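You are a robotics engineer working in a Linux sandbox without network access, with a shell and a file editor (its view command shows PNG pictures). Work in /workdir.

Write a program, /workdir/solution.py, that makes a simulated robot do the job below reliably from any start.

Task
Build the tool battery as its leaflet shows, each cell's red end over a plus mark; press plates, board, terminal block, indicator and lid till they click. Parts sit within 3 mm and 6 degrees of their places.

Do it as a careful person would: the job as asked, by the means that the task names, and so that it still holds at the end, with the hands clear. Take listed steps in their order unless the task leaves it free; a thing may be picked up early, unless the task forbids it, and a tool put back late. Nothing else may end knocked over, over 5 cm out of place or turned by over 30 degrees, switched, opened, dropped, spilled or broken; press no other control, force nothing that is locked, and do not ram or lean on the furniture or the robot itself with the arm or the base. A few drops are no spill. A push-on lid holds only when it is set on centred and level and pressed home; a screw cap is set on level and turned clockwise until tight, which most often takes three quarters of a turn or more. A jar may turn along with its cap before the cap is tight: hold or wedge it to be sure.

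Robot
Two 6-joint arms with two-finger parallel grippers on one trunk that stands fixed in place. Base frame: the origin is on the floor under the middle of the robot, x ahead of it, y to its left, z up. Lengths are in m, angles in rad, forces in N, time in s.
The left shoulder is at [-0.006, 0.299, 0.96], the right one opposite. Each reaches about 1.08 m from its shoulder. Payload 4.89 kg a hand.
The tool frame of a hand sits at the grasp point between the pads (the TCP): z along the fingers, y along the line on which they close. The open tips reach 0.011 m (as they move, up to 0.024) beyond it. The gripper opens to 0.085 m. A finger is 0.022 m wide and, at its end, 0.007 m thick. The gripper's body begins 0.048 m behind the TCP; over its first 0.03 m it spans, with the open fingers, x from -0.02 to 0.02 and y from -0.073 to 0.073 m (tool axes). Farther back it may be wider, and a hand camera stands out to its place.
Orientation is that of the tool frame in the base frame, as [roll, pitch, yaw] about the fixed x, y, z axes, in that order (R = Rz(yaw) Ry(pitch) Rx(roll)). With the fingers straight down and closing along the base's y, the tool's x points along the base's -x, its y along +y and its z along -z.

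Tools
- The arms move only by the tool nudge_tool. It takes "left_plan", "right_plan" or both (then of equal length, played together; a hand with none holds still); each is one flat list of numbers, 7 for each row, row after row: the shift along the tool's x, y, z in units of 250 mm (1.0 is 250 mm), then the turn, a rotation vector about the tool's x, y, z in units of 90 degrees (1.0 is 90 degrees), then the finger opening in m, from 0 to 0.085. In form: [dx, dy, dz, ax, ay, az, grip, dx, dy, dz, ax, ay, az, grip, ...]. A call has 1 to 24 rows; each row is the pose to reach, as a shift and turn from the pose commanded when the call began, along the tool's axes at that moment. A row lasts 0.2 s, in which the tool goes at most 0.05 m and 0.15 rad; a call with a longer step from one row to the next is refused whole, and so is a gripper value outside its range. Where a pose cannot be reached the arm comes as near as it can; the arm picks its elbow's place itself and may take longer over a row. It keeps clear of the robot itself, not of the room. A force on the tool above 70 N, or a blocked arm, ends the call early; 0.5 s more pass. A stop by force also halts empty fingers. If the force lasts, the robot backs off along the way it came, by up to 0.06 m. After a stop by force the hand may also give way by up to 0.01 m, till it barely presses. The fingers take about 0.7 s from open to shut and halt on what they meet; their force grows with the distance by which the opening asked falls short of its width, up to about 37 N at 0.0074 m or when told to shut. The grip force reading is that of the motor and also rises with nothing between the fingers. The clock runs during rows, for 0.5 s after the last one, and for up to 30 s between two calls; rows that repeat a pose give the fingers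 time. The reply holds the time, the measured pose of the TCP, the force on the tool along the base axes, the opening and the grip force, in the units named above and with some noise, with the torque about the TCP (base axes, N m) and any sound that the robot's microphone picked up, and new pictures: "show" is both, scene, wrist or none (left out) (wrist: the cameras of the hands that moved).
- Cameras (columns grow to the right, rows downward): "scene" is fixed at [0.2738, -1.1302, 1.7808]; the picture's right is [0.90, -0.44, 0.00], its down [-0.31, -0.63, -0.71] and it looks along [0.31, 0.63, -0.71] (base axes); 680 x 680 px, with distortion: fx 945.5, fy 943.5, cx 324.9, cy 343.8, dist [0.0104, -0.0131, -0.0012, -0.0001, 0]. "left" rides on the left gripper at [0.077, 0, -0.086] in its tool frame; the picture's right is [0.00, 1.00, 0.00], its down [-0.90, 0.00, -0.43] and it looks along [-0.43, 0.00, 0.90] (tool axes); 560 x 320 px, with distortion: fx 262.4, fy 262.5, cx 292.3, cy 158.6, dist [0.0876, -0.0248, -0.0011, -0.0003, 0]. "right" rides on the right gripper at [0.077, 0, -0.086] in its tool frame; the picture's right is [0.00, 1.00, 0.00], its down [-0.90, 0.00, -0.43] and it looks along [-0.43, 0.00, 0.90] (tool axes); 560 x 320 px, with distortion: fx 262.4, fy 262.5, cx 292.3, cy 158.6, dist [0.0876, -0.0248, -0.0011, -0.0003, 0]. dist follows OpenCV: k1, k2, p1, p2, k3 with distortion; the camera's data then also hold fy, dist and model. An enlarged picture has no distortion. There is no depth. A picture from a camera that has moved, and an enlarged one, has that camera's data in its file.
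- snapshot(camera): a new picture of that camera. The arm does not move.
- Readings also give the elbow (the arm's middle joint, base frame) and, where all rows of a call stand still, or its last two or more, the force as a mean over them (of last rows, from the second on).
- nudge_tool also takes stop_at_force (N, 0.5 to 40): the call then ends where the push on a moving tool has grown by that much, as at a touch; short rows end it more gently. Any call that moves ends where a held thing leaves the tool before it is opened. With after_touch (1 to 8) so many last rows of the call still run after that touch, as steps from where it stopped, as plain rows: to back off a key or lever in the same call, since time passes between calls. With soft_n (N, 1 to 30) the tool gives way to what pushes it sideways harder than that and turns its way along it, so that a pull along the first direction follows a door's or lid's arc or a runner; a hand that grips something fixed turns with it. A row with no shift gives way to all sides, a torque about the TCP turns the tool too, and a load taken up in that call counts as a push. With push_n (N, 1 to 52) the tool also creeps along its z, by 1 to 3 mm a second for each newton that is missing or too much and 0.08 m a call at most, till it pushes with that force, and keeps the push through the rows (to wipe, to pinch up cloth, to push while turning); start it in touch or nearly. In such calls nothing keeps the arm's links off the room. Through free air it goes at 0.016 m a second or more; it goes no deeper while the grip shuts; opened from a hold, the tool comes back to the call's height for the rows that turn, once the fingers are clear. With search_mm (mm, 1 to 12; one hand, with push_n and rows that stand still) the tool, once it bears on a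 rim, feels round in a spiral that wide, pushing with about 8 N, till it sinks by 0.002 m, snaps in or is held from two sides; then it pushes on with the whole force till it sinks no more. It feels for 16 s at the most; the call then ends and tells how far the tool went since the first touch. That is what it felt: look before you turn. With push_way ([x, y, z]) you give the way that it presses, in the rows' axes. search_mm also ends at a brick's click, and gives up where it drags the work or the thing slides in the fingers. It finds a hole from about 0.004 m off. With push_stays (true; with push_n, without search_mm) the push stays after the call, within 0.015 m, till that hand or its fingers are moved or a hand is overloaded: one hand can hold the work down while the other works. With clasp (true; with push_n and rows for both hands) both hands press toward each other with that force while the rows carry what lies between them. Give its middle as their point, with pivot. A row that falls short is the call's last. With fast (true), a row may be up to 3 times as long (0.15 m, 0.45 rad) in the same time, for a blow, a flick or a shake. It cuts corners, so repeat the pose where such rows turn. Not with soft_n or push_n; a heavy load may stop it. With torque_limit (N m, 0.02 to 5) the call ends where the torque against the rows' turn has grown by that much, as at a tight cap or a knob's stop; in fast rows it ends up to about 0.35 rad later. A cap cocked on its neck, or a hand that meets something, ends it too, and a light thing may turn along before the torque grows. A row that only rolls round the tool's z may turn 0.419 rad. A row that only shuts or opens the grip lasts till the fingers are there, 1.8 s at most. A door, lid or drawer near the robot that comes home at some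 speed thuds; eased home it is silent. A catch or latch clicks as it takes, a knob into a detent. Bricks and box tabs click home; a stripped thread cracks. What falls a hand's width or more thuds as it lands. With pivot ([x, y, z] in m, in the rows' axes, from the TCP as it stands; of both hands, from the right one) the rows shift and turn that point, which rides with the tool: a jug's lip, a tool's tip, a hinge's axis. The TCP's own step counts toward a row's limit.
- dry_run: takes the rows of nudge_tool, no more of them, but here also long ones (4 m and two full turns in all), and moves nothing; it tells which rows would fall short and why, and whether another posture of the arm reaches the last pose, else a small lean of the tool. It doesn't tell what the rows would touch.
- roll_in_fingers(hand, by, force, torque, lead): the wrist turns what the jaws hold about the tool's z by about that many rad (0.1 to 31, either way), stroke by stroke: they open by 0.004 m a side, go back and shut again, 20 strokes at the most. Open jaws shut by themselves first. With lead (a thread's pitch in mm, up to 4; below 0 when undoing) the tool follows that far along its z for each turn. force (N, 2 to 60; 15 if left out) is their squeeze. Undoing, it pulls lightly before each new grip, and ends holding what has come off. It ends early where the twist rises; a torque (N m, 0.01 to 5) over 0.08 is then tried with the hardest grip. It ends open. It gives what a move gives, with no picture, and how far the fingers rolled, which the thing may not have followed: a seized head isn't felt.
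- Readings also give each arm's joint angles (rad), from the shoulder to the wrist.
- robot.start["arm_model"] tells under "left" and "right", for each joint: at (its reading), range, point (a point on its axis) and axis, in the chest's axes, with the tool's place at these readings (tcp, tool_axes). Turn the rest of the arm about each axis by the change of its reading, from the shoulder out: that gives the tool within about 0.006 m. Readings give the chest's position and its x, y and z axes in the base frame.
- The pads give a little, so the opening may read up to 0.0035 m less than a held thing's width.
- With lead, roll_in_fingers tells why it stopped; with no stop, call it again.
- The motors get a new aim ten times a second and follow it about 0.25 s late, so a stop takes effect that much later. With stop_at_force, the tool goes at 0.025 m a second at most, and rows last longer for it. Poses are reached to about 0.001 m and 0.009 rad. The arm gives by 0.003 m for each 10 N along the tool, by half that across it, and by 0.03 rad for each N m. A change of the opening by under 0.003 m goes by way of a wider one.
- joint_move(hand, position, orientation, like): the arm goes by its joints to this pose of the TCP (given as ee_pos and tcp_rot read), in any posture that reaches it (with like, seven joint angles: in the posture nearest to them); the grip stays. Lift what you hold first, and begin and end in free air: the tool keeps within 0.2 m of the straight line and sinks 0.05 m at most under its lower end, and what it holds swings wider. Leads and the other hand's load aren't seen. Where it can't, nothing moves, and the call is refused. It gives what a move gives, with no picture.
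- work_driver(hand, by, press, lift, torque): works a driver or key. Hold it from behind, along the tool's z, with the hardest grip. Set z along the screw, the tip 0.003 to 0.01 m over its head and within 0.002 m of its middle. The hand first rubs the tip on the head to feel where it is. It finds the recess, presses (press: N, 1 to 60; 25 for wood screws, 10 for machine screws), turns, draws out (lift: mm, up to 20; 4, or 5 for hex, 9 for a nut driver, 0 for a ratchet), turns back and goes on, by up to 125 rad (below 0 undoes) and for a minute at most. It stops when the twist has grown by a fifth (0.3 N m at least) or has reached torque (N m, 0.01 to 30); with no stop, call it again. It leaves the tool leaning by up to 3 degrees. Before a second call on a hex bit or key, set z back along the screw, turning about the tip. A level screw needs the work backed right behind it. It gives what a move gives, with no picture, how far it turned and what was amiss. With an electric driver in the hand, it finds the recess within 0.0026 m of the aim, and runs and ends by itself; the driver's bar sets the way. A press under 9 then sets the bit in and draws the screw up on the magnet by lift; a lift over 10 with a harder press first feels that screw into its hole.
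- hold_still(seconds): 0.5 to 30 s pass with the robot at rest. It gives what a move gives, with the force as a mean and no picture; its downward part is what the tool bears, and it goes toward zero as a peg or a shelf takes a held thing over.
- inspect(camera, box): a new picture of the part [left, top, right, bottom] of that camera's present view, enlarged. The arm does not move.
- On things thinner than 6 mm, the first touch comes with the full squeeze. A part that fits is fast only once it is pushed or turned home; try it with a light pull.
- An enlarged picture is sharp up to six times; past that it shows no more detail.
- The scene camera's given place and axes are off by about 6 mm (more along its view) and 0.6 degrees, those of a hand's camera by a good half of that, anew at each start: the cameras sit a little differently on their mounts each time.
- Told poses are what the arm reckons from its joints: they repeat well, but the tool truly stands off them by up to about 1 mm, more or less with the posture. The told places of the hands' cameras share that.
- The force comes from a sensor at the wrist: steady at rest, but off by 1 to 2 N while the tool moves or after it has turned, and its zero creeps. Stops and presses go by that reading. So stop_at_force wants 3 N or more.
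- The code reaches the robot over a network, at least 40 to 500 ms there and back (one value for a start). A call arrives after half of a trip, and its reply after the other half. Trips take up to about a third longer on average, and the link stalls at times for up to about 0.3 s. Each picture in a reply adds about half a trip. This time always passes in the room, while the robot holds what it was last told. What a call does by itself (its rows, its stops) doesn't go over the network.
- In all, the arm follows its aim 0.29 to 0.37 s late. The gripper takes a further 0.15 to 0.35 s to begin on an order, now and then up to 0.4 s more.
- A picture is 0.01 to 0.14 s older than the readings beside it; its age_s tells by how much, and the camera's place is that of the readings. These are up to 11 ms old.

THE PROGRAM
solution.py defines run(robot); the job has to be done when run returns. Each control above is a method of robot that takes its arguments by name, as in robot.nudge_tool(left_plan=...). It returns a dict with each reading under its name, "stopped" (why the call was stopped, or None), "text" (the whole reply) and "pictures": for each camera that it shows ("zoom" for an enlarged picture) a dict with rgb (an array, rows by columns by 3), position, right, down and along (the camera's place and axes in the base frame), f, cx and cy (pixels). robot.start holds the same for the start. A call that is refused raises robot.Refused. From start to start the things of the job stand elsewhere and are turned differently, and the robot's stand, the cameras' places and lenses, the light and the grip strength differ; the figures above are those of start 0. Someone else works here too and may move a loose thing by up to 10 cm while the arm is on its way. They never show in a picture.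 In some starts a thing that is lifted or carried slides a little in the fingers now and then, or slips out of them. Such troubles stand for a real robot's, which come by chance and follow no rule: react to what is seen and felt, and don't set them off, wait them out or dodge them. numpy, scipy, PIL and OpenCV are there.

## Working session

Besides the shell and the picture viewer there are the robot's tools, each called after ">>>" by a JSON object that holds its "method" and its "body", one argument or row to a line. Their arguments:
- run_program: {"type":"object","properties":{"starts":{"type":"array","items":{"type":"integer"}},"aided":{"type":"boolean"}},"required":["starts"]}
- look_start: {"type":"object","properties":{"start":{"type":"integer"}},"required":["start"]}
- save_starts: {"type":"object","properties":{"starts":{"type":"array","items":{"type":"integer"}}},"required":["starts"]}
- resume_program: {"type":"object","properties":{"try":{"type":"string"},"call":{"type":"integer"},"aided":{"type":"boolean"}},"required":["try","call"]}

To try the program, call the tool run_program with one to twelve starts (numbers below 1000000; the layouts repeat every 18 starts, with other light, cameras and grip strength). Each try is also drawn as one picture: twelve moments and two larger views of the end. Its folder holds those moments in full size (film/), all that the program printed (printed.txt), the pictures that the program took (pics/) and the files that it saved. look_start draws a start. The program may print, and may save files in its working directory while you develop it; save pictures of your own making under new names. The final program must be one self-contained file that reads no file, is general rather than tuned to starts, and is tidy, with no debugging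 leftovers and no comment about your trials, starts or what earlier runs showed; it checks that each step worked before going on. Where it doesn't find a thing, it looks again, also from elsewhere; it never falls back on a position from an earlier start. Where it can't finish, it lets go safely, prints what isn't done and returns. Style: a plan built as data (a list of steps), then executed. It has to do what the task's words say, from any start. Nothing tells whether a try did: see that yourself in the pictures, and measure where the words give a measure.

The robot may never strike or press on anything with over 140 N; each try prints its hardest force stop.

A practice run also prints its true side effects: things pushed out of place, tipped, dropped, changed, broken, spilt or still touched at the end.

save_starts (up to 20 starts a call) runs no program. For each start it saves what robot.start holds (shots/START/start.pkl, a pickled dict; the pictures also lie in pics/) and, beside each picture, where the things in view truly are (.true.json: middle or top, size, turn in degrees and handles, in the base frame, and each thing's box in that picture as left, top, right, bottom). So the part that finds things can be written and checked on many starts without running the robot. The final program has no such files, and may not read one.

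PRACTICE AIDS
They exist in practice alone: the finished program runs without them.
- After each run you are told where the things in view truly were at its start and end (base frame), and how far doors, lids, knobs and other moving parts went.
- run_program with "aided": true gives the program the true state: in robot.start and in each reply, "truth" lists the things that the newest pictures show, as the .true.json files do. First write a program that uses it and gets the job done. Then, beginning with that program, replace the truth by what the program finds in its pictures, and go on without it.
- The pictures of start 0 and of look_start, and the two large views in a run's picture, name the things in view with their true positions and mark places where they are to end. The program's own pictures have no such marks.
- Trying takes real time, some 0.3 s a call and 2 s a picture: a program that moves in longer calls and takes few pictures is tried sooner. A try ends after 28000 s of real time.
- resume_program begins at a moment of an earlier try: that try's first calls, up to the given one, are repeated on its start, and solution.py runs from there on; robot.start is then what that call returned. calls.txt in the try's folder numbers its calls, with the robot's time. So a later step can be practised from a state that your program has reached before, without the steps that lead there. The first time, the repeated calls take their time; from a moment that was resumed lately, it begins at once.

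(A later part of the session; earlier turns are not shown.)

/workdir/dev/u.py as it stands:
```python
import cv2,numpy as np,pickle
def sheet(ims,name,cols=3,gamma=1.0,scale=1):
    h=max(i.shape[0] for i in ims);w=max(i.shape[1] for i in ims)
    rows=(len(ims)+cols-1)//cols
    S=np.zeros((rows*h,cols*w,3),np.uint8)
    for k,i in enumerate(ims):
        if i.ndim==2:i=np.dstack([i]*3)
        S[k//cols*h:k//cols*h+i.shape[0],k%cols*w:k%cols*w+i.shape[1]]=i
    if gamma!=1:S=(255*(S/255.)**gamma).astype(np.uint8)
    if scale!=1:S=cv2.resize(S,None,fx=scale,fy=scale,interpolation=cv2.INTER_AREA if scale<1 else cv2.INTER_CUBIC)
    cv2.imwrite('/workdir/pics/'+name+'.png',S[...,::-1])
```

>>> {"method": "run_program", "body": {
  "starts": [40,43,45,49]
}}

```text
start 40: the program ran to its end; ended at 866 s after 430 calls; force stops 0; side effects: none; picture: runs/013_start40/film.png
truly, at the start (base frame, m): black pack shell middle [0.891, -0.284, 0.751], turned -2.0 degrees; teal cell middle [0.695, -0.041, 0.755], turned -90.0 degrees; teal cell middle [0.695, -0.077, 0.755], turned -90.0 degrees; teal cell middle [0.695, -0.113, 0.755], turned -90.0 degrees; teal cell middle [0.695, -0.149, 0.755], turned -90.0 degrees; teal cell middle [0.695, -0.185, 0.755], turned -90.0 degrees; teal cell middle [0.693, -0.392, 0.755], turned -85.0 degrees; teal cell middle [0.696, -0.428, 0.755], turned -85.0 degrees; teal cell middle [0.7, -0.464, 0.755], turned -85.0 degrees; teal cell middle [0.703, -0.5, 0.755], turned -85.0 degrees; teal cell middle [0.706, -0.535, 0.755], turned -85.0 degrees; ribbed cell spacer middle [0.934, -0.013, 0.748], turned -87.0 degrees; black cell cover middle [0.854, -0.42, 0.749], turned -79.0 degrees; orange release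 catch middle [0.881, -0.191, 0.752], turned 71.0 degrees; red contact plate middle [0.795, -0.014, 0.765], turned -110.0 degrees; blue contact plate middle [0.833, -0.028, 0.765], turned -110.0 degrees
truly, at the end (base frame, m): black pack shell middle [0.891, -0.283, 0.751], turned -2.0 degrees; teal cell middle [0.933, -0.285, 0.774], turned -2.0 degrees; teal cell middle [0.868, -0.282, 0.774], turned 178.0 degrees; teal cell middle [0.935, -0.285, 0.753], turned -2.0 degrees; teal cell middle [0.891, -0.283, 0.753], turned -2.0 degrees; teal cell middle [0.847, -0.281, 0.753], turned -2.0 degrees; teal cell middle [0.869, -0.282, 0.753], turned 178.0 degrees; teal cell middle [0.913, -0.284, 0.753], turned 178.0 degrees; teal cell middle [0.846, -0.282, 0.774], turned -2.0 degrees; teal cell middle [0.89, -0.283, 0.774], turned -2.0 degrees; teal cell middle [0.911, -0.284, 0.774], turned 178.0 degrees; ribbed cell spacer middle [0.89, -0.283, 0.765], turned -2.0 degrees; black cell cover middle [0.855, -0.42, 0.749], turned -79.0 degrees; orange release catch middle [0.881, -0.191, 0.752], turned 71.0 degrees; red contact plate middle [0.89, -0.319, 0.764], turned -2.0 degrees; blue contact plate middle [0.892, -0.248, 0.764], turned -2.0 degrees
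upper cell 1: the upper cell 1 is not in its seat
cover: the shell is not where it was
cover: the shell is not where it was
cover: the shell is not where it was
cover: the shell is not where it was
cover: the shell is not where it was

start 43: the program crashed; ended at 156 s after 84 calls; force stops 0; side effects: tp blue is still touched; picture: runs/013_start43/film.png
truly, at the start (base frame, m): black pack shell middle [0.768, -0.198, 0.751], turned -93.0 degrees; teal cell middle [0.675, 0.085, 0.755], turned -88.0 degrees; teal cell middle [0.676, 0.049, 0.755], turned -88.0 degrees; teal cell middle [0.678, 0.013, 0.755], turned -88.0 degrees; teal cell middle [0.679, -0.023, 0.755], turned -88.0 degrees; teal cell middle [0.68, -0.059, 0.755], turned -88.0 degrees; teal cell middle [0.661, -0.412, 0.755], turned -84.0 degrees; teal cell middle [0.664, -0.448, 0.755], turned -84.0 degrees; teal cell middle [0.668, -0.484, 0.755], turned -84.0 degrees; teal cell middle [0.672, -0.52, 0.755], turned -84.0 degrees; teal cell middle [0.676, -0.556, 0.755], turned -84.0 degrees; ribbed cell spacer middle [0.912, -0.075, 0.748], turned 76.0 degrees; black cell cover middle [0.845, -0.49, 0.749], turned -60.0 degrees; orange release catch middle [0.615, -0.131, 0.752], turned 143.0 degrees; red contact plate middle [0.757, -0.025, 0.765], turned -89.0 degrees; blue contact plate middle [0.797, -0.024, 0.765], turned -89.0 degrees
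truly, at the end (base frame, m): black pack shell middle [0.768, -0.197, 0.751], turned -92.0 degrees; teal cell middle [0.675, 0.085, 0.755], turned -88.0 degrees; teal cell middle [0.676, 0.049, 0.755], turned -88.0 degrees; teal cell middle [0.678, 0.013, 0.755], turned -88.0 degrees; teal cell middle [0.679, -0.023, 0.755], turned -88.0 degrees; teal cell middle [0.68, -0.059, 0.755], turned -88.0 degrees; teal cell middle [0.661, -0.412, 0.755], turned -84.0 degrees; teal cell middle [0.664, -0.448, 0.755], turned -84.0 degrees; teal cell middle [0.668, -0.484, 0.755], turned -84.0 degrees; teal cell middle [0.672, -0.52, 0.755], turned -84.0 degrees; teal cell middle [0.676, -0.556, 0.755], turned -84.0 degrees; ribbed cell spacer middle [0.912, -0.075, 0.748], turned 76.0 degrees; black cell cover middle [0.845, -0.49, 0.749], turned -60.0 degrees; orange release catch middle [0.615, -0.131, 0.752], turned 143.0 degrees; red contact plate middle [0.732, -0.196, 0.764], turned -92.0 degrees; blue contact plate middle [0.8, -0.193, 0.777], turned -94.0 degrees
blue plate: the right arm fell short
Traceback (most recent call last):
  File "solution.py", line 1464, in do
    return self.attempt(step)
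           ~~~~~~~~~~~~^^^^^^
  File "solution.py", line 1434, in attempt
    self.set_in(step, part, hold)
    ~~~~~~~~~~~^^^^^^^^^^^^^^^^^^
  File "solution.py", line 1358, in set_in
    arm.arrive(moved(goal @ hold.tool, Z * (max(height, release) + 4 * MM)), step=0.015)
    ~~~~~~~~~~^^^^^^^^^^^^^^^^^^^^^^^^^^^^^^^^^^^^^^^^^^^^^^^^^^^^^^^^^^^^^^^^^^^^^^^^^^
  File "solution.py", line 760, in arrive
    self.move(*goals[:-1], before, T, **options)
    ~~~~~~~~~^^^^^^^^^^^^^^^^^^^^^^^^^^^^^^^^^^^
  File "solution.py", line 751, in move
    raise Trouble(stopped.split(': ')[-1].split(';')[0] if stopped else f'the {self.side} arm fell short')
<run_path>.Trouble: the right arm fell short

During handling of the above exception, another exception occurred:

Traceback (most recent call last):
  File "solution.py", line 1512, in run
    _run(_Counted(robot))
    ~~~~^^^^^^^^^^^^^^^^^
  File "solution.py", line 1477, in run
    job.do(step)
    ~~~~~~^^^^^^
  File "solution.py", line 1468, in do
    self.recover(step)
    ~~~~~~~~~~~~^^^^^^
  File "solution.py", line 1448, in recover
    self.set_down(arm, part, hold)
    ~~~~~~~~~~~~~^^^^^^^^^^^^^^^^^
  File "solution.py", line 1317, in set_down
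    self.carry(arm, part, hold, moved(tool, Z * 0.028))
    ~~~~~~~~~~^^^^^^^^^^^^^^^^^^^^^^^^^^^^^^^^^^^^^^^^^
  File "solution.py", line 1306, in carry
    arm.move(arm.drawn_in(moved(start, Z * 12 * MM), MM), step=6 * MM, rest=0)
    ~~~~~~~~^^^^^^^^^^^^^^^^^^^^^^^^^^^^^^^^^^^^^^^^^^^^^^^^^^^^^^^^^^^^^^^^^^
  File "solution.py", line 751, in move
    raise Trouble(stopped.split(': ')[-1].split(';')[0] if stopped else f'the {self.side} arm fell short')
<run_path>.Trouble: the right arm fell short

start 45: the program ran to its end; ended at 406 s after 216 calls; force stops 0; side effects: none; picture: runs/013_start45/film.png
truly, at the start (base frame, m): black pack shell middle [0.81, -0.32, 0.751], turned -28.0 degrees; teal cell middle [0.645, -0.014, 0.755], turned -93.0 degrees; teal cell middle [0.643, -0.05, 0.755], turned -93.0 degrees; teal cell middle [0.641, -0.086, 0.755], turned -93.0 degrees; teal cell middle [0.639, -0.122, 0.755], turned -93.0 degrees; teal cell middle [0.637, -0.158, 0.755], turned -93.0 degrees; teal cell middle [0.665, -0.433, 0.755], turned -90.0 degrees; teal cell middle [0.665, -0.469, 0.755], turned -90.0 degrees; teal cell middle [0.665, -0.505, 0.755], turned -90.0 degrees; teal cell middle [0.665, -0.541, 0.755], turned -90.0 degrees; teal cell middle [0.665, -0.577, 0.755], turned -90.0 degrees; ribbed cell spacer middle [1.043, -0.018, 0.748], turned 28.0 degrees; black cell cover middle [0.771, -0.468, 0.749], turned -84.0 degrees; orange release catch middle [0.914, -0.322, 0.752], turned 69.0 degrees; red contact plate middle [0.731, -0.036, 0.765], turned -94.0 degrees; blue contact plate middle [0.771, -0.038, 0.765], turned -94.0 degrees
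truly, at the end (base frame, m): black pack shell middle [0.81, -0.321, 0.751], turned -28.0 degrees; teal cell middle [0.645, -0.014, 0.755], turned -93.0 degrees; teal cell middle [0.643, -0.05, 0.755], turned -93.0 degrees; teal cell middle [0.641, -0.086, 0.755], turned -93.0 degrees; teal cell middle [0.849, -0.342, 0.753], turned -28.0 degrees; teal cell middle [0.83, -0.331, 0.753], turned 152.0 degrees; teal cell middle [0.771, -0.301, 0.753], turned -28.0 degrees; teal cell middle [0.791, -0.31, 0.753], turned 152.0 degrees; teal cell middle [0.81, -0.321, 0.753], turned -28.0 degrees; teal cell middle [0.665, -0.541, 0.755], turned -90.0 degrees; teal cell middle [0.665, -0.577, 0.755], turned -90.0 degrees; ribbed cell spacer middle [1.043, -0.018, 0.748], turned 28.0 degrees; black cell cover middle [0.771, -0.468, 0.749], turned -84.0 degrees; orange release catch middle [0.914, -0.322, 0.752], turned 69.0 degrees; red contact plate middle [0.794, -0.352, 0.764], turned -28.0 degrees; blue contact plate middle [0.827, -0.29, 0.764], turned -28.0 degrees
spacer: no spacer is in sight
spacer: no spacer is in sight
spacer: no spacer is in sight
spacer: no spacer is in sight
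spacer: no spacer is in sight

start 49: the program ran to its end; ended at 758 s after 376 calls; force stops 0; side effects: none; picture: runs/013_start49/film.png
truly, at the start (base frame, m): black pack shell middle [0.913, -0.233, 0.751], turned 2.0 degrees; teal cell middle [0.782, 0.026, 0.755], turned -99.0 degrees; teal cell middle [0.777, -0.009, 0.755], turned -99.0 degrees; teal cell middle [0.771, -0.045, 0.755], turned -99.0 degrees; teal cell middle [0.766, -0.08, 0.755], turned -99.0 degrees; teal cell middle [0.76, -0.116, 0.755], turned -99.0 degrees; teal cell middle [0.79, -0.433, 0.755], turned -68.0 degrees; teal cell middle [0.803, -0.466, 0.755], turned -68.0 degrees; teal cell middle [0.817, -0.5, 0.755], turned -68.0 degrees; teal cell middle [0.831, -0.533, 0.755], turned -68.0 degrees; teal cell middle [0.844, -0.566, 0.755], turned -68.0 degrees; ribbed cell spacer middle [1.012, -0.014, 0.748], turned 79.0 degrees; black cell cover middle [0.966, -0.361, 0.749], turned 85.0 degrees; orange release catch middle [1.017, -0.257, 0.752], turned 65.0 degrees; red contact plate middle [0.877, -0.072, 0.765], turned -89.0 degrees; blue contact plate middle [0.917, -0.071, 0.765], turned -89.0 degrees
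truly, at the end (base frame, m): black pack shell middle [0.912, -0.233, 0.751], turned 2.0 degrees; teal cell middle [0.911, -0.234, 0.774], turned 3.0 degrees; teal cell middle [0.867, -0.235, 0.774], turned 2.0 degrees; teal cell middle [0.934, -0.233, 0.753], turned -178.0 degrees; teal cell middle [0.89, -0.234, 0.753], turned -178.0 degrees; teal cell middle [0.868, -0.235, 0.753], turned 3.0 degrees; teal cell middle [0.889, -0.234, 0.774], turned -178.0 degrees; teal cell middle [0.933, -0.233, 0.774], turned -178.0 degrees; teal cell middle [0.956, -0.232, 0.774], turned 2.0 degrees; ribbed cell spacer middle [0.911, -0.233, 0.765], turned -178.0 degrees; black cell cover middle [0.941, -0.451, 0.749], turned 84.0 degrees; orange release catch middle [1.017, -0.257, 0.752], turned 65.0 degrees; red contact plate middle [0.913, -0.269, 0.764], turned 2.0 degrees; blue contact plate middle [0.911, -0.198, 0.764], turned 2.0 degrees; blue balance board middle [0.765, -0.313, 0.747], turned 5.0 degrees; green terminal block middle [0.79, -0.246, 0.753], turned -125.0 degrees
cover: the shell is not where it was
cover: the shell is not where it was
cover: the shell is not where it was
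cover: the shell is not where it was
cover: the fingers did not get the cover
```

```bash
cd /workdir; ls; wc -l src/*.py dev/*.py; cat mk.sh; cat dev/debug.py dev/ed.py dev/sv.py dev/lib.py
```

```text
__pycache__
dev
mk.sh
pics
runs
shots
solution.py
src
start0
   119 src/p1_geometry.py
   212 src/p2_shapes.py
   309 src/p3_vision.py
   159 src/p4_arm.py
    89 src/p5_plan.py
   243 src/p6_bench.py
   348 src/p7_job.py
    23 dev/base0.py
    54 dev/base1.py
    34 dev/debug.py
    10 dev/ed.py
    37 dev/lib.py
    35 dev/m1.py
    60 dev/m2.py
    56 dev/m3.py
    31 dev/m4.py
    86 dev/meas.py
   214 dev/old_job.py
     3 dev/sv.py
     9 dev/t1.py
    29 dev/t2.py
     7 dev/t3.py
    18 dev/t4.py
    16 dev/t5.py
    22 dev/t6.py
    13 dev/t7.py
    15 dev/t8.py
     8 dev/t9.py
    11 dev/u.py
  2270 total
cd /workdir; cat src/p*.py dev/debug.py > solution.py; python3 -m py_compile solution.py


import pickle as _pk, time as _time, re as _re
_n = [0]
_log = open('log.txt', 'w')
_calls = [0]
def _fmt(v):
    if isinstance(v, np.ndarray) and v.shape == (4, 4):
        return '<%.1f %.1f %.1f|%.1f %.1f %.1f>' % (*(v[:3, 3] * 1e3), *(turn_of(v[:3, :3]) / DEG))
    if isinstance(v, np.ndarray): return '[' + ' '.join('%.2g' % x if abs(x) < 10 else '%.0f' % x for x in v.ravel().round(2)) + ']'
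    if isinstance(v, (float, np.floating)): return '%.2f' % v
    return str(v)
def note(*a, view=None, items=()):
    tag = ''
    if view is not None:
        _n[0] += 1; tag = f' v{_n[0]}'
        d = {k: v for k, v in view.__dict__.items() if k not in ('maps', 'soft', 'camera', 'rgb')}
        _pk.dump((d, cv2.imencode('.png', view.rgb)[1], view.camera.error, view.camera.bench_colour, [(s.name, T) for s, T in items]), open(f'v{_n[0]}.pkl', 'wb'))
    if a[0] == '==': tag += f' call{_calls[0]}'
    print(_re.sub(r'(?<![\d])0\.(\d)', r'.\1', _re.sub(r'-?(?<![\d])0\.0(?!\d)', '0', ' '.join(map(_fmt, a)))) + tag, file=_log, flush=True)
def extra(arm):
    return ' / '.join(l for l in arm.reply['text'].split('\n') if not l.startswith(('left_', 'right_', 'time', 'chest', 'right joints', 'left joints')))
class _Counted:
    def __init__(s, r): s._r = r; s.start = r.start; s.Refused = r.Refused
    def __getattr__(s, k):
        def f(**kw):
            r = getattr(s._r, k)(**kw); _calls[0] += 1
            return r
        return f
_run = run
def run(robot):
    t = _time.time()
    _run(_Counted(robot))
    print('real', round(_time.time() - t), 'cpu', round(_time.process_time()))
def sub(f,*pairs):
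    p='/workdir/src/'+__import__('glob').glob('/workdir/src/'+f+'*')[0].split('/')[-1]
    s=open(p).read()
    for a,b in zip(pairs[::2],pairs[1::2]):
        if isinstance(a,tuple):
            i=s.index(a[0]);j=s.index(a[1],i) if a[1] else len(s);s=s[:i]+b+s[j:]
        else:
            assert s.count(a)==1,(s.count(a),a)
            s=s.replace(a,b)
    open(p,'w').write(s)
from lib import *
run=sys.argv[1];ns=[int(a) for a in sys.argv[2].split(',')];s=float(sys.argv[3]) if len(sys.argv)>3 else 1
sheet([big(*loadv(run,n),s=s,fingers='f' in sys.argv[4:]) for n in ns],'sv',2 if s>1 else 3)
import glob,pickle,time,sys
exec(''.join(open(f).read() for f in sorted(glob.glob('/workdir/src/p*.py'))))
from u import sheet
def overlay(view,items,screens=(),g=.8):
    im=(255*(view.rgb/255.)**g).astype(np.uint8)
    for k,(sh,T) in enumerate(items):
        P=visible_outline(sh,T,view,screens)[0]
        if len(P):
            for u,v in np.round(view.project(apply(T,P))).astype(int): im[v,u]=[(255,255,0),(255,0,255),(0,255,255)][k%3]
    return im
def load5(s):
    V,tr=pickle.load(open(f'/workdir/runs/005_start{s}/views.pkl','rb'));cam=Camera()
    S=[View(v['pic'],cam,v['T'],.085) for v in V if v['name']=='survey'];C=[View(v['pic'],cam,v['T'],.085) for v in V if v['name']=='shell']
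    cam.balance(S);return cam,S,C,tr
def xyyaw(T): return f"({T[0,3]*1e3:.1f},{T[1,3]*1e3:.1f},{(T[2,3]-.74)*1e3:.1f},{np.arctan2(T[1,0],T[0,0])/DEG:.1f})"
SH={s.name:s for s in (SHELL,CELL,SPACER,COVER,BOARD,LID,RED_PLATE,BLUE_PLATE,LEAFLET,CATCH,INDICATOR,TERMINAL)}
def loadv(run,n):
    d,png,err,bc,items=pickle.load(open(glob.glob(f'/workdir/runs/{run}*/v{n}.pkl')[0],'rb'))
    cam=Camera();cam.error=err;cam.bench_colour=bc
    v=View.__new__(View);v.__dict__.update(d);v.camera=cam;v.rgb=cv2.imdecode(png,1);v.maps={}
    v.soft=cv2.GaussianBlur(np.sqrt(v.rgb.astype(np.float32)+5),(0,0),.8)
    return v,[(SH[s],T) for s,T in items]
def big(view,items,screens=(),g=.8,s=2,fingers=False):
    im=cv2.resize((255*(view.rgb/255.)**g).astype(np.uint8),None,fx=s,fy=s,interpolation=cv2.INTER_CUBIC)
    def dot(px,c):
        for u,v in np.round((px+.5)*s-.5).astype(int):
            if 0<=u<im.shape[1] and 0<=v<im.shape[0]: im[v,u]=c
    for k,(sh,T) in enumerate(items):
        P=visible_outline(sh,T,view,screens)[0]
        if len(P): dot(view.project(apply(T,P)),[(255,255,0),(255,0,255),(0,255,255)][k%3])
    if fingers:
        for b in view.fingers:
            c=view.project(apply(view.tool,np.array(list(product(*b)))))
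            for i in range(8):
                for j in (1,2,4):
                    if not i&j: cv2.line(im,tuple(np.round(c[i]*s).astype(int)),tuple(np.round(c[i|j]*s).astype(int)),(0,255,0),1)
    return im
```

```bash
cd /workdir; cat src/p1*.py src/p2*.py
```

```text
"""Builds the tool battery of the leaflet.

The parts are found by fitting their shapes to the pictures of a hand camera,
which is first calibrated on the pack shell. PLAN lists the steps. Each one
picks a part, measures it in the fingers against its seat, sets it in under a
force limit, presses it home where it has to click, and checks the result.
"""
from dataclasses import dataclass, replace
from functools import lru_cache
from itertools import islice, product

import cv2
import numpy as np
from numpy.linalg import inv, norm
from scipy.spatial.transform import Rotation

MM = 0.001
DEG = np.pi / 180
BENCH = 0.74
AREA = (0.52, 1.16, -0.82, 0.26)
X, Y, Z = np.eye(3)


# ---------------------------------------------------------------- geometry

def unit(v):
    v = np.asarray(v, float)
    return v / np.maximum(norm(v, axis=-1, keepdims=True), 1e-12)


def pose(position=(0, 0, 0), axes=np.eye(3)):
    T = np.eye(4)
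    T[:3, :3], T[:3, 3] = axes, position
    return T


def turn(vector):
    return cv2.Rodrigues(np.asarray(vector, float))[0]


def turn_of(axes):
    return Rotation.from_matrix(axes).as_rotvec()


def at(x, y, z, yaw=0):
    """A level pose from millimetres and degrees."""
    return pose(np.array([x, y, z]) * MM, turn(Z * yaw * DEG))


def apply(T, points):
    return points @ T[:3, :3].T + T[:3, 3]


def moved(T, shift=(0, 0, 0), spin=(0, 0, 0), about=None):
    """T turned about a point (its own origin if none), then shifted, in base axes."""
    about = T[:3, 3] if about is None else about
    R = turn(spin)
    return pose(about + R @ (T[:3, 3] - about) + shift, R @ T[:3, :3])


def angle(a, b):
    return np.arctan2(norm(np.cross(a, b)), a @ b)


def swing(a, b):
    """The shortest turn that takes direction a to direction b."""
    return unit(np.cross(a, b)) * angle(a, b)


def span(reach, step):
    count = int(round(reach / step))
    return np.arange(-count, count + 1) * step


def lattice(reach, step, first=X, second=Y):
    return np.array([a * first + b * second for a, b in product(span(reach, step), repeat=2)])


def ray_hits(start, way, boxes):
    """Where each ray enters and leaves each box, in lengths of its way."""
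    way = np.where(abs(way) < 1e-9, 1e-9, way).astype(np.float32)
    start = np.broadcast_to(start, way.shape).astype(np.float32)
    enter, leave = -np.inf, np.inf
    for k in range(3):
        a, b = ((boxes[:, k, end].astype(np.float32) - start[:, k, None]) / way[:, k, None] for end in (0, 1))
        enter, leave = np.maximum(enter, np.minimum(a, b)), np.minimum(leave, np.maximum(a, b))
    return enter, leave


def hidden(points, eye, boxes):
    enter, leave = ray_hits(points, eye - points, boxes)
    return ((enter < leave) & (leave > 0) & (enter < 1)).any(1)


def box_array(boxes):
    return np.array([box[:6] for box in boxes], float).reshape(-1, 3, 2) * MM


def grown(boxes, by):
    return boxes + np.array([-by, by])


def box_distance(points, boxes):
    """The least distance between some points and some boxes, up to 3 cm; below zero inside."""
    near = 0.03
    points = points[((points > boxes[:, :, 0].min(0) - near) & (points < boxes[:, :, 1].max(0) + near)).all(1)]
    out = np.maximum(boxes[None, :, :, 0] - points[:, None], points[:, None] - boxes[None, :, :, 1])
    return (norm(np.maximum(out, 0), axis=2) + np.minimum(out.max(2), 0)).min(initial=near)


def box_points(boxes, step):
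    """Points on the faces of boxes."""
    points = []
    for box in boxes:
        grid = np.array(list(product(*(np.linspace(a, b, int((b - a) / step) + 2) for a, b in box))))
        points.append(grid[(np.isclose(grid, box[:, 0]) | np.isclose(grid, box[:, 1])).any(1)])
    return np.vstack(points)


# ---------------------------------------------------------------- the parts' shapes, in millimetres

# Paints as shade() gives them; "any" is a face whose colour tells nothing.
PAINT = dict(bench=(-0.2, 0, 0), any=(0, 0, 0), teal=(-0.15, -0.59, -0.26), red=(-0.42, 0.66, 0.48),
             blue=(-0.45, -0.27, -0.55), orange=(-0.38, 0.43, 0.68), green=(-0.55, -0.5, 0.2),
             gold=(-0.3, -0.05, 0.55), black=(-0.9, 0, -0.03), grey=(-0.58, -0.02, -0.06),
             hole=(-1.4, 0, 0), white=(0.2, 0.02, 0.04), copper=(-0.3, 0.14, 0.24), lamp=(-0.65, -0.2, 0.12))


def shade(rgb):
    """Colours as brightness and two tints, all relative to the bench."""
    r, g, b = np.moveaxis(np.log((np.asarray(rgb, np.float32) + 8) / 133), -1, 0)
    return np.stack([(r + g + b) / 3, (r - g) * 0.707, (r + g - 2 * b) * 0.408], -1)


def likeness(seen, wanted):
    slack = 0.1 + 0.3 * norm(wanted[..., 1:], axis=-1)
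    off = (seen - wanted) ** 2
    return np.exp(-0.5 * (off[..., 0] / 0.36 ** 2 + (off[..., 1] + off[..., 2]) / slack ** 2))


def frame(x0, x1, y0, y1, z, trim=0):
    return [((x0 + trim, y, z), (x1 - trim, y, z)) for y in (y0, y1)] + \
           [((x, y0 + trim, z), (x, y1 - trim, z)) for x in (x0, x1)]


def posts(x0, x1, y0, y1, z0, z1):
    return [((x, y, z0), (x, y, z1)) for x in (x0, x1) for y in (y0, y1)]


def patch(x, y, half_x, half_y):
    return x - half_x, x + half_x, y - half_y, y + half_y


def walls(x, outer, inner, z0, z1, paint):
    (a, b), (c, d) = outer, inner
    return [(x - a, x - c, -b, b, z0, z1, paint), (x + c, x + a, -b, b, z0, z1, paint),
            (x - a, x + a, -b, -d, z0, z1, paint), (x - a, x + a, d, b, z0, z1, paint)]


def socket_lines(x, outer, inner, floor, lip, top):
    return (frame(*patch(x, 0, *outer), top, 3) + frame(*patch(x, 0, *outer), floor, 3)
            + frame(*patch(x, 0, *inner), floor, 1) + frame(*patch(x, 0, *inner), lip, 1))


class Shape:
    """Painted boxes for colour and bulk, and lines where a picture shows edges."""

    def __init__(self, name, key, boxes, lines, two_way=False):
        self.name, self.key, self.two_way = name, key, two_way
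        self.boxes = box_array(boxes)
        self.paints = np.array([list(PAINT).index(box[6]) for box in boxes])
        self.solids = grown(self.boxes[np.ptp(self.boxes, axis=2).min(1) > 0.9 * MM], -0.3 * MM)
        self.bounds = np.stack([self.boxes[:, :, 0].min(0), self.boxes[:, :, 1].max(0)], 1)[None]
        self.middle, self.size = self.bounds[0].mean(1), np.ptp(self.bounds[0], axis=1)
        self.radius = norm(self.size) / 2
        self.corners = np.array(list(product(*self.bounds[0])))
        points, ways = [], []
        for a, b in np.array(lines, float) * MM:
            count = max(1, int(norm(b - a) / np.clip(self.radius / 30, MM, 8 * MM)))
            points += [a + (b - a) * (k + 0.5) / count for k in range(count)]
            ways += [unit(b - a)] * count
        self.points, self.ways = np.array(points), np.array(ways)

    def outline(self, eye):
        """The edge points seen from an eye, and the edges' directions there."""
        seen = ~hidden(self.points, eye, self.solids)
        return self.points[seen], self.ways[seen]

    def spots(self, eye, count):
        """Points over and just round the part as an eye sees it, and their paints."""
        halo = grown(self.bounds, 4 * MM)
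        aims = halo[0, :, 0] + np.ptp(halo[0], axis=1) * (np.arange(count)[:, None] * [0.81917, 0.67104, 0.5497] % 1)
        enter, leave = ray_hits(eye, aims - eye, self.boxes)
        enter = np.where(enter < leave, enter, np.inf)
        hit = np.isfinite(enter.min(1))
        depth = np.where(hit, enter.min(1), 1)
        return eye + (aims - eye) * depth[:, None], np.where(hit, self.paints[enter.argmin(1)], 0)


class Cell(Shape):
    """A cylinder along x, with its red end at +x."""

    def __init__(self):
        cuts = ((8.7, 3.5), (6.7, 6.7), (3.5, 8.7))
        boxes = [(x0, x1, -a, a, -b, b, paint) for a, b in cuts
                 for x0, x1, paint in ((-32.5, 21.7, 'teal'), (21.7, 32.5, 'red'))]
        super().__init__('cell', 'teal', boxes, [((-30, 0, 0), (27, 0, 0))])

    def outline(self, eye):
        radius = 9.1 * MM
        facing = np.arctan2(eye[2], eye[1])
        limb = np.arccos(min(1, radius / norm(eye[1:])))
        points = [self.points + radius * np.array([0, np.cos(a), np.sin(a)]) for a in (facing - limb, facing + limb)]
        arc = facing + np.linspace(-0.85, 0.85, 21) * limb
        out = np.stack([0 * arc, np.cos(arc), np.sin(arc)], 1)
        points.append(21.7 * MM * X + radius * out)
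        for end, length, rounding in ((-1, 32.5 * MM, 0.7 * MM), (1, 32 * MM, 1.3 * MM)):
            beyond = eye[0] * end - length
            side = -1 if beyond > 0 else 1
            rim = end * (length - rounding) * X + side * (radius - rounding) * out
            graze = unit(np.cross(np.cross(X, out), eye - rim))
            graze *= np.sign((graze * (end * X + side * out)).sum(1))[:, None]
            points.append(rim + rounding * graze)
            if beyond > 0.3 * norm(eye):
                points += [end * 32.4 * MM * X + half * 6.95 * MM * out for half in (-1, 1)]
        return np.vstack(points), np.vstack([self.ways] * 2 + [np.cross(X, out)] * (len(points) - 2))


def shell_shape():
    boxes = walls(0, (61, 42), (57, 38.2), 0, 22, 'black') + [(-57, 57, -38, 38, 0, 3.5, 'grey')]
    boxes += [(*patch(x, 0, 1.5, 32.5), 3.5, 22 if abs(x) > 50 else 13.5, 'black') for x in range(-55, 56, 22)]
    lines = frame(-61, 61, -42, 42, 22, 6) + frame(-61, 61, -42, 42, 0, 6)
    for side, paint in ((-1, 'red'), (1, 'blue')):
        band = patch(0, side * 40.43, 30.15, 1.8)
        boxes.append((*band, 12, 22.45, paint))
        lines += frame(*band, 22.45)
        for slot in range(-2, 3):
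            bar, stem = patch(22 * slot, 22 * side, 4.5, 1.28), patch(22 * slot, 22 * side, 1.28, 4.5)
            plus = (slot % 2 == 0) == (side < 0)
            for mark in (bar, stem) if plus else (bar,):
                boxes.append((*mark, 3.5, 3.9, 'red' if plus else 'blue'))
                lines += frame(*mark, 3.9)
    return Shape('shell', 'black', boxes, lines)


def plate_shape(paint):
    """The copper strips are on the +y face."""
    body = (-56, 56, -2, 2)
    boxes = [(*body, 0, 39, paint), (-48, 48, 2, 2.1, 4, 35, 'any')]
    boxes += [(x - 4.5, x + 4.5, 2, 2.2, 4, 35, 'copper') for x in range(-44, 45, 22)]
    ends = [((x, y, z), (x, y + 0.25, z)) for x in (-56, 56) for y in np.arange(-1, 1, 0.25) for z in (0.3, 38.7)]
    return Shape(paint + ' plate', paint, boxes, frame(*body, 38.7) + frame(*body, 0.3) + posts(*body, 1, 38) + ends)


def spacer_shape():
    boxes = [(-56.5, 56.5, -32.5, 32.5, 4.7, 7.1, 'white')]
    boxes += [(*patch(x, 0, 3.5, 32.5), 0, 4.7, 'white') for x in range(-33, 34, 22)]
    lines = frame(-56.5, 56.5, -32.5, 32.5, 4.7) + frame(-56.5, 56.5, -32.5, 32.5, 7.1)[:2]
    for x in range(-55, 56, 22):
        rib = patch(x, 0, 1.5, 32.5)
        boxes += [(*rib, 7.1, 15, 'white'), (*patch(x, 0, 0.7, 32.5), 15, 16.8, 'white')]
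        lines += frame(*rib, 7.1)[2:] + frame(*rib, 15)[2:] + posts(*rib, 8, 15) + frame(*rib, 16)[:2]
    return Shape('spacer', 'white', boxes, lines, two_way=True)


def cover_shape():
    sheet = (-56.4, 56.4, -37.3, 37.3)
    boxes = [(*sheet, 5.6, 8, 'black'), (-37, 37, -32.5, 32.5, 0, 5.6, 'black')]
    lines = frame(*sheet, 8) + frame(*sheet, 5.6)
    for x, outer, inner, paint in ((-7, (38, 26), (35.4, 23.5), 'black'), (45, (9.9, 16.85), (7.3, 14.3), 'orange')):
        boxes += walls(x, outer, inner, 8, 16.4, paint)
        lines += socket_lines(x, outer, inner, 8, 15.6, 17)
    return Shape('cover', 'black', boxes, lines)


def board_shape():
    boxes = [(-35, 35, -23, 23, 0, 2, 'blue'), (-12.7, 8.7, -11, 11, 2, 9, 'white')]
    lines = frame(-35, 35, -23, 23, 2) + frame(-35, 35, -23, 23, 0)
    for x, outer, inner in ((22, (9.1, 17.15), (7.3, 15.3)), (-26, (7.15, 15.15), (5.35, 13.3))):
        boxes += walls(x, outer, inner, 2, 6, 'white')
        lines += socket_lines(x, outer, inner, 2, 5.4, 6.4)
    for y in range(-10, 11, 5):
        boxes.append((*patch(-1.7, y, 10.6, 1.05), 9, 14.8, 'white'))
        lines += frame(*patch(-1.7, y, 10.6, 1.05), 14.8)
    return Shape('board', 'blue', boxes, lines)


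def block_shape(name, paint, half, shoulder, top, marks, mark_paint):
    body = patch(0, 0, *half)
    boxes = [(*body, 0, shoulder, paint), (*patch(0, 0, half[0] - 0.8, half[1] - 0.8), 0, top - 0.1, paint)]
    lines = frame(*body, shoulder) + frame(*body, 0.8) + posts(*body, 1, shoulder - 1)
    for mark in marks:
        boxes.append((*mark, top - 0.1, top, mark_paint))
        lines += frame(*mark, top)
    return Shape(name, paint, boxes, lines, two_way=True)


def lid_shape():
    boxes = [(-61, 61, -42, 42, 0, 41, 'grey'), (-60, 60, -41, 41, 40, 42.8, 'grey')]
    lines = frame(-61, 61, -41.9, 41.9, 41, 4) + frame(-61, 61, -41.9, 41.9, 0, 4)
    for hole in (patch(-33, 0, 6.25, 14.25), patch(15, 0, 8.25, 16.2), patch(45, 0, 8.35, 15.4)):
        boxes.append((*hole, 42.8, 42.9, 'hole'))
        lines += frame(*hole, 42.8)
    for y in (-22.2, 22.2):
        rail = patch(5, y, 29.5, 2.7)
        boxes.append((*rail, 42.8, 53, 'black'))
        lines += frame(*rail, 42.8) + frame(*rail, 53)
    return Shape('lid', 'grey', boxes, lines)


def leaflet_shape():
    """The bottom row of the leaflet, from the middle of its foot; only the last picture is painted."""
    picture = (76, 177, 11, 77)
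    boxes = [(52, 203, 0, 92, -2, 0, 'white'), (*picture, 0, 0.1, 'black')]
    return Shape('leaflet', 'black', boxes, frame(*picture, 0.1) + frame(-203, 203, 7, 92, 0) + frame(-210, 210, 0, 92, 0))


SHELL, CELL, SPACER, COVER, BOARD, LID = shell_shape(), Cell(), spacer_shape(), cover_shape(), board_shape(), lid_shape()
RED_PLATE, BLUE_PLATE, LEAFLET = plate_shape('red'), plate_shape('blue'), leaflet_shape()
CATCH = block_shape('catch', 'orange', (7, 14), 23.3, 25, [patch(0, 0, 6.1, 13.1)], 'orange')
INDICATOR = block_shape('indicator', 'white', (5, 13), 18.3, 19.2,
                        [patch(0, y, 2.55, 1.9) for y in (-8.4, -2.8, 2.8, 8.4)], 'lamp')
TERMINAL = block_shape('terminal block', 'green', (7, 15), 25.2, 26.2,
                       [patch(0, y, 7, 1) for y in (-10.2, -3.4, 3.4, 10.2)], 'gold')
LEAFLET_REST = pose([0, 0, 5 * MM], turn(X * 60 * DEG))
LEAFLET_BULK = box_array([(-212, 212, -5, 300, -25, 1)])
STAND_BULK = box_array([(-46, 46, -20, 60, -5, 10.5)])
RACK_BULK = box_array([(-37, 37, -18, 18, -15, -9)] + [(*patch(x, y, 4, 2), -9, -2) for x in (-26, 26) for y in (-11, 11)])
STAND_HEIGHT, RACK_HEIGHT = 5 * MM, 15 * MM
```

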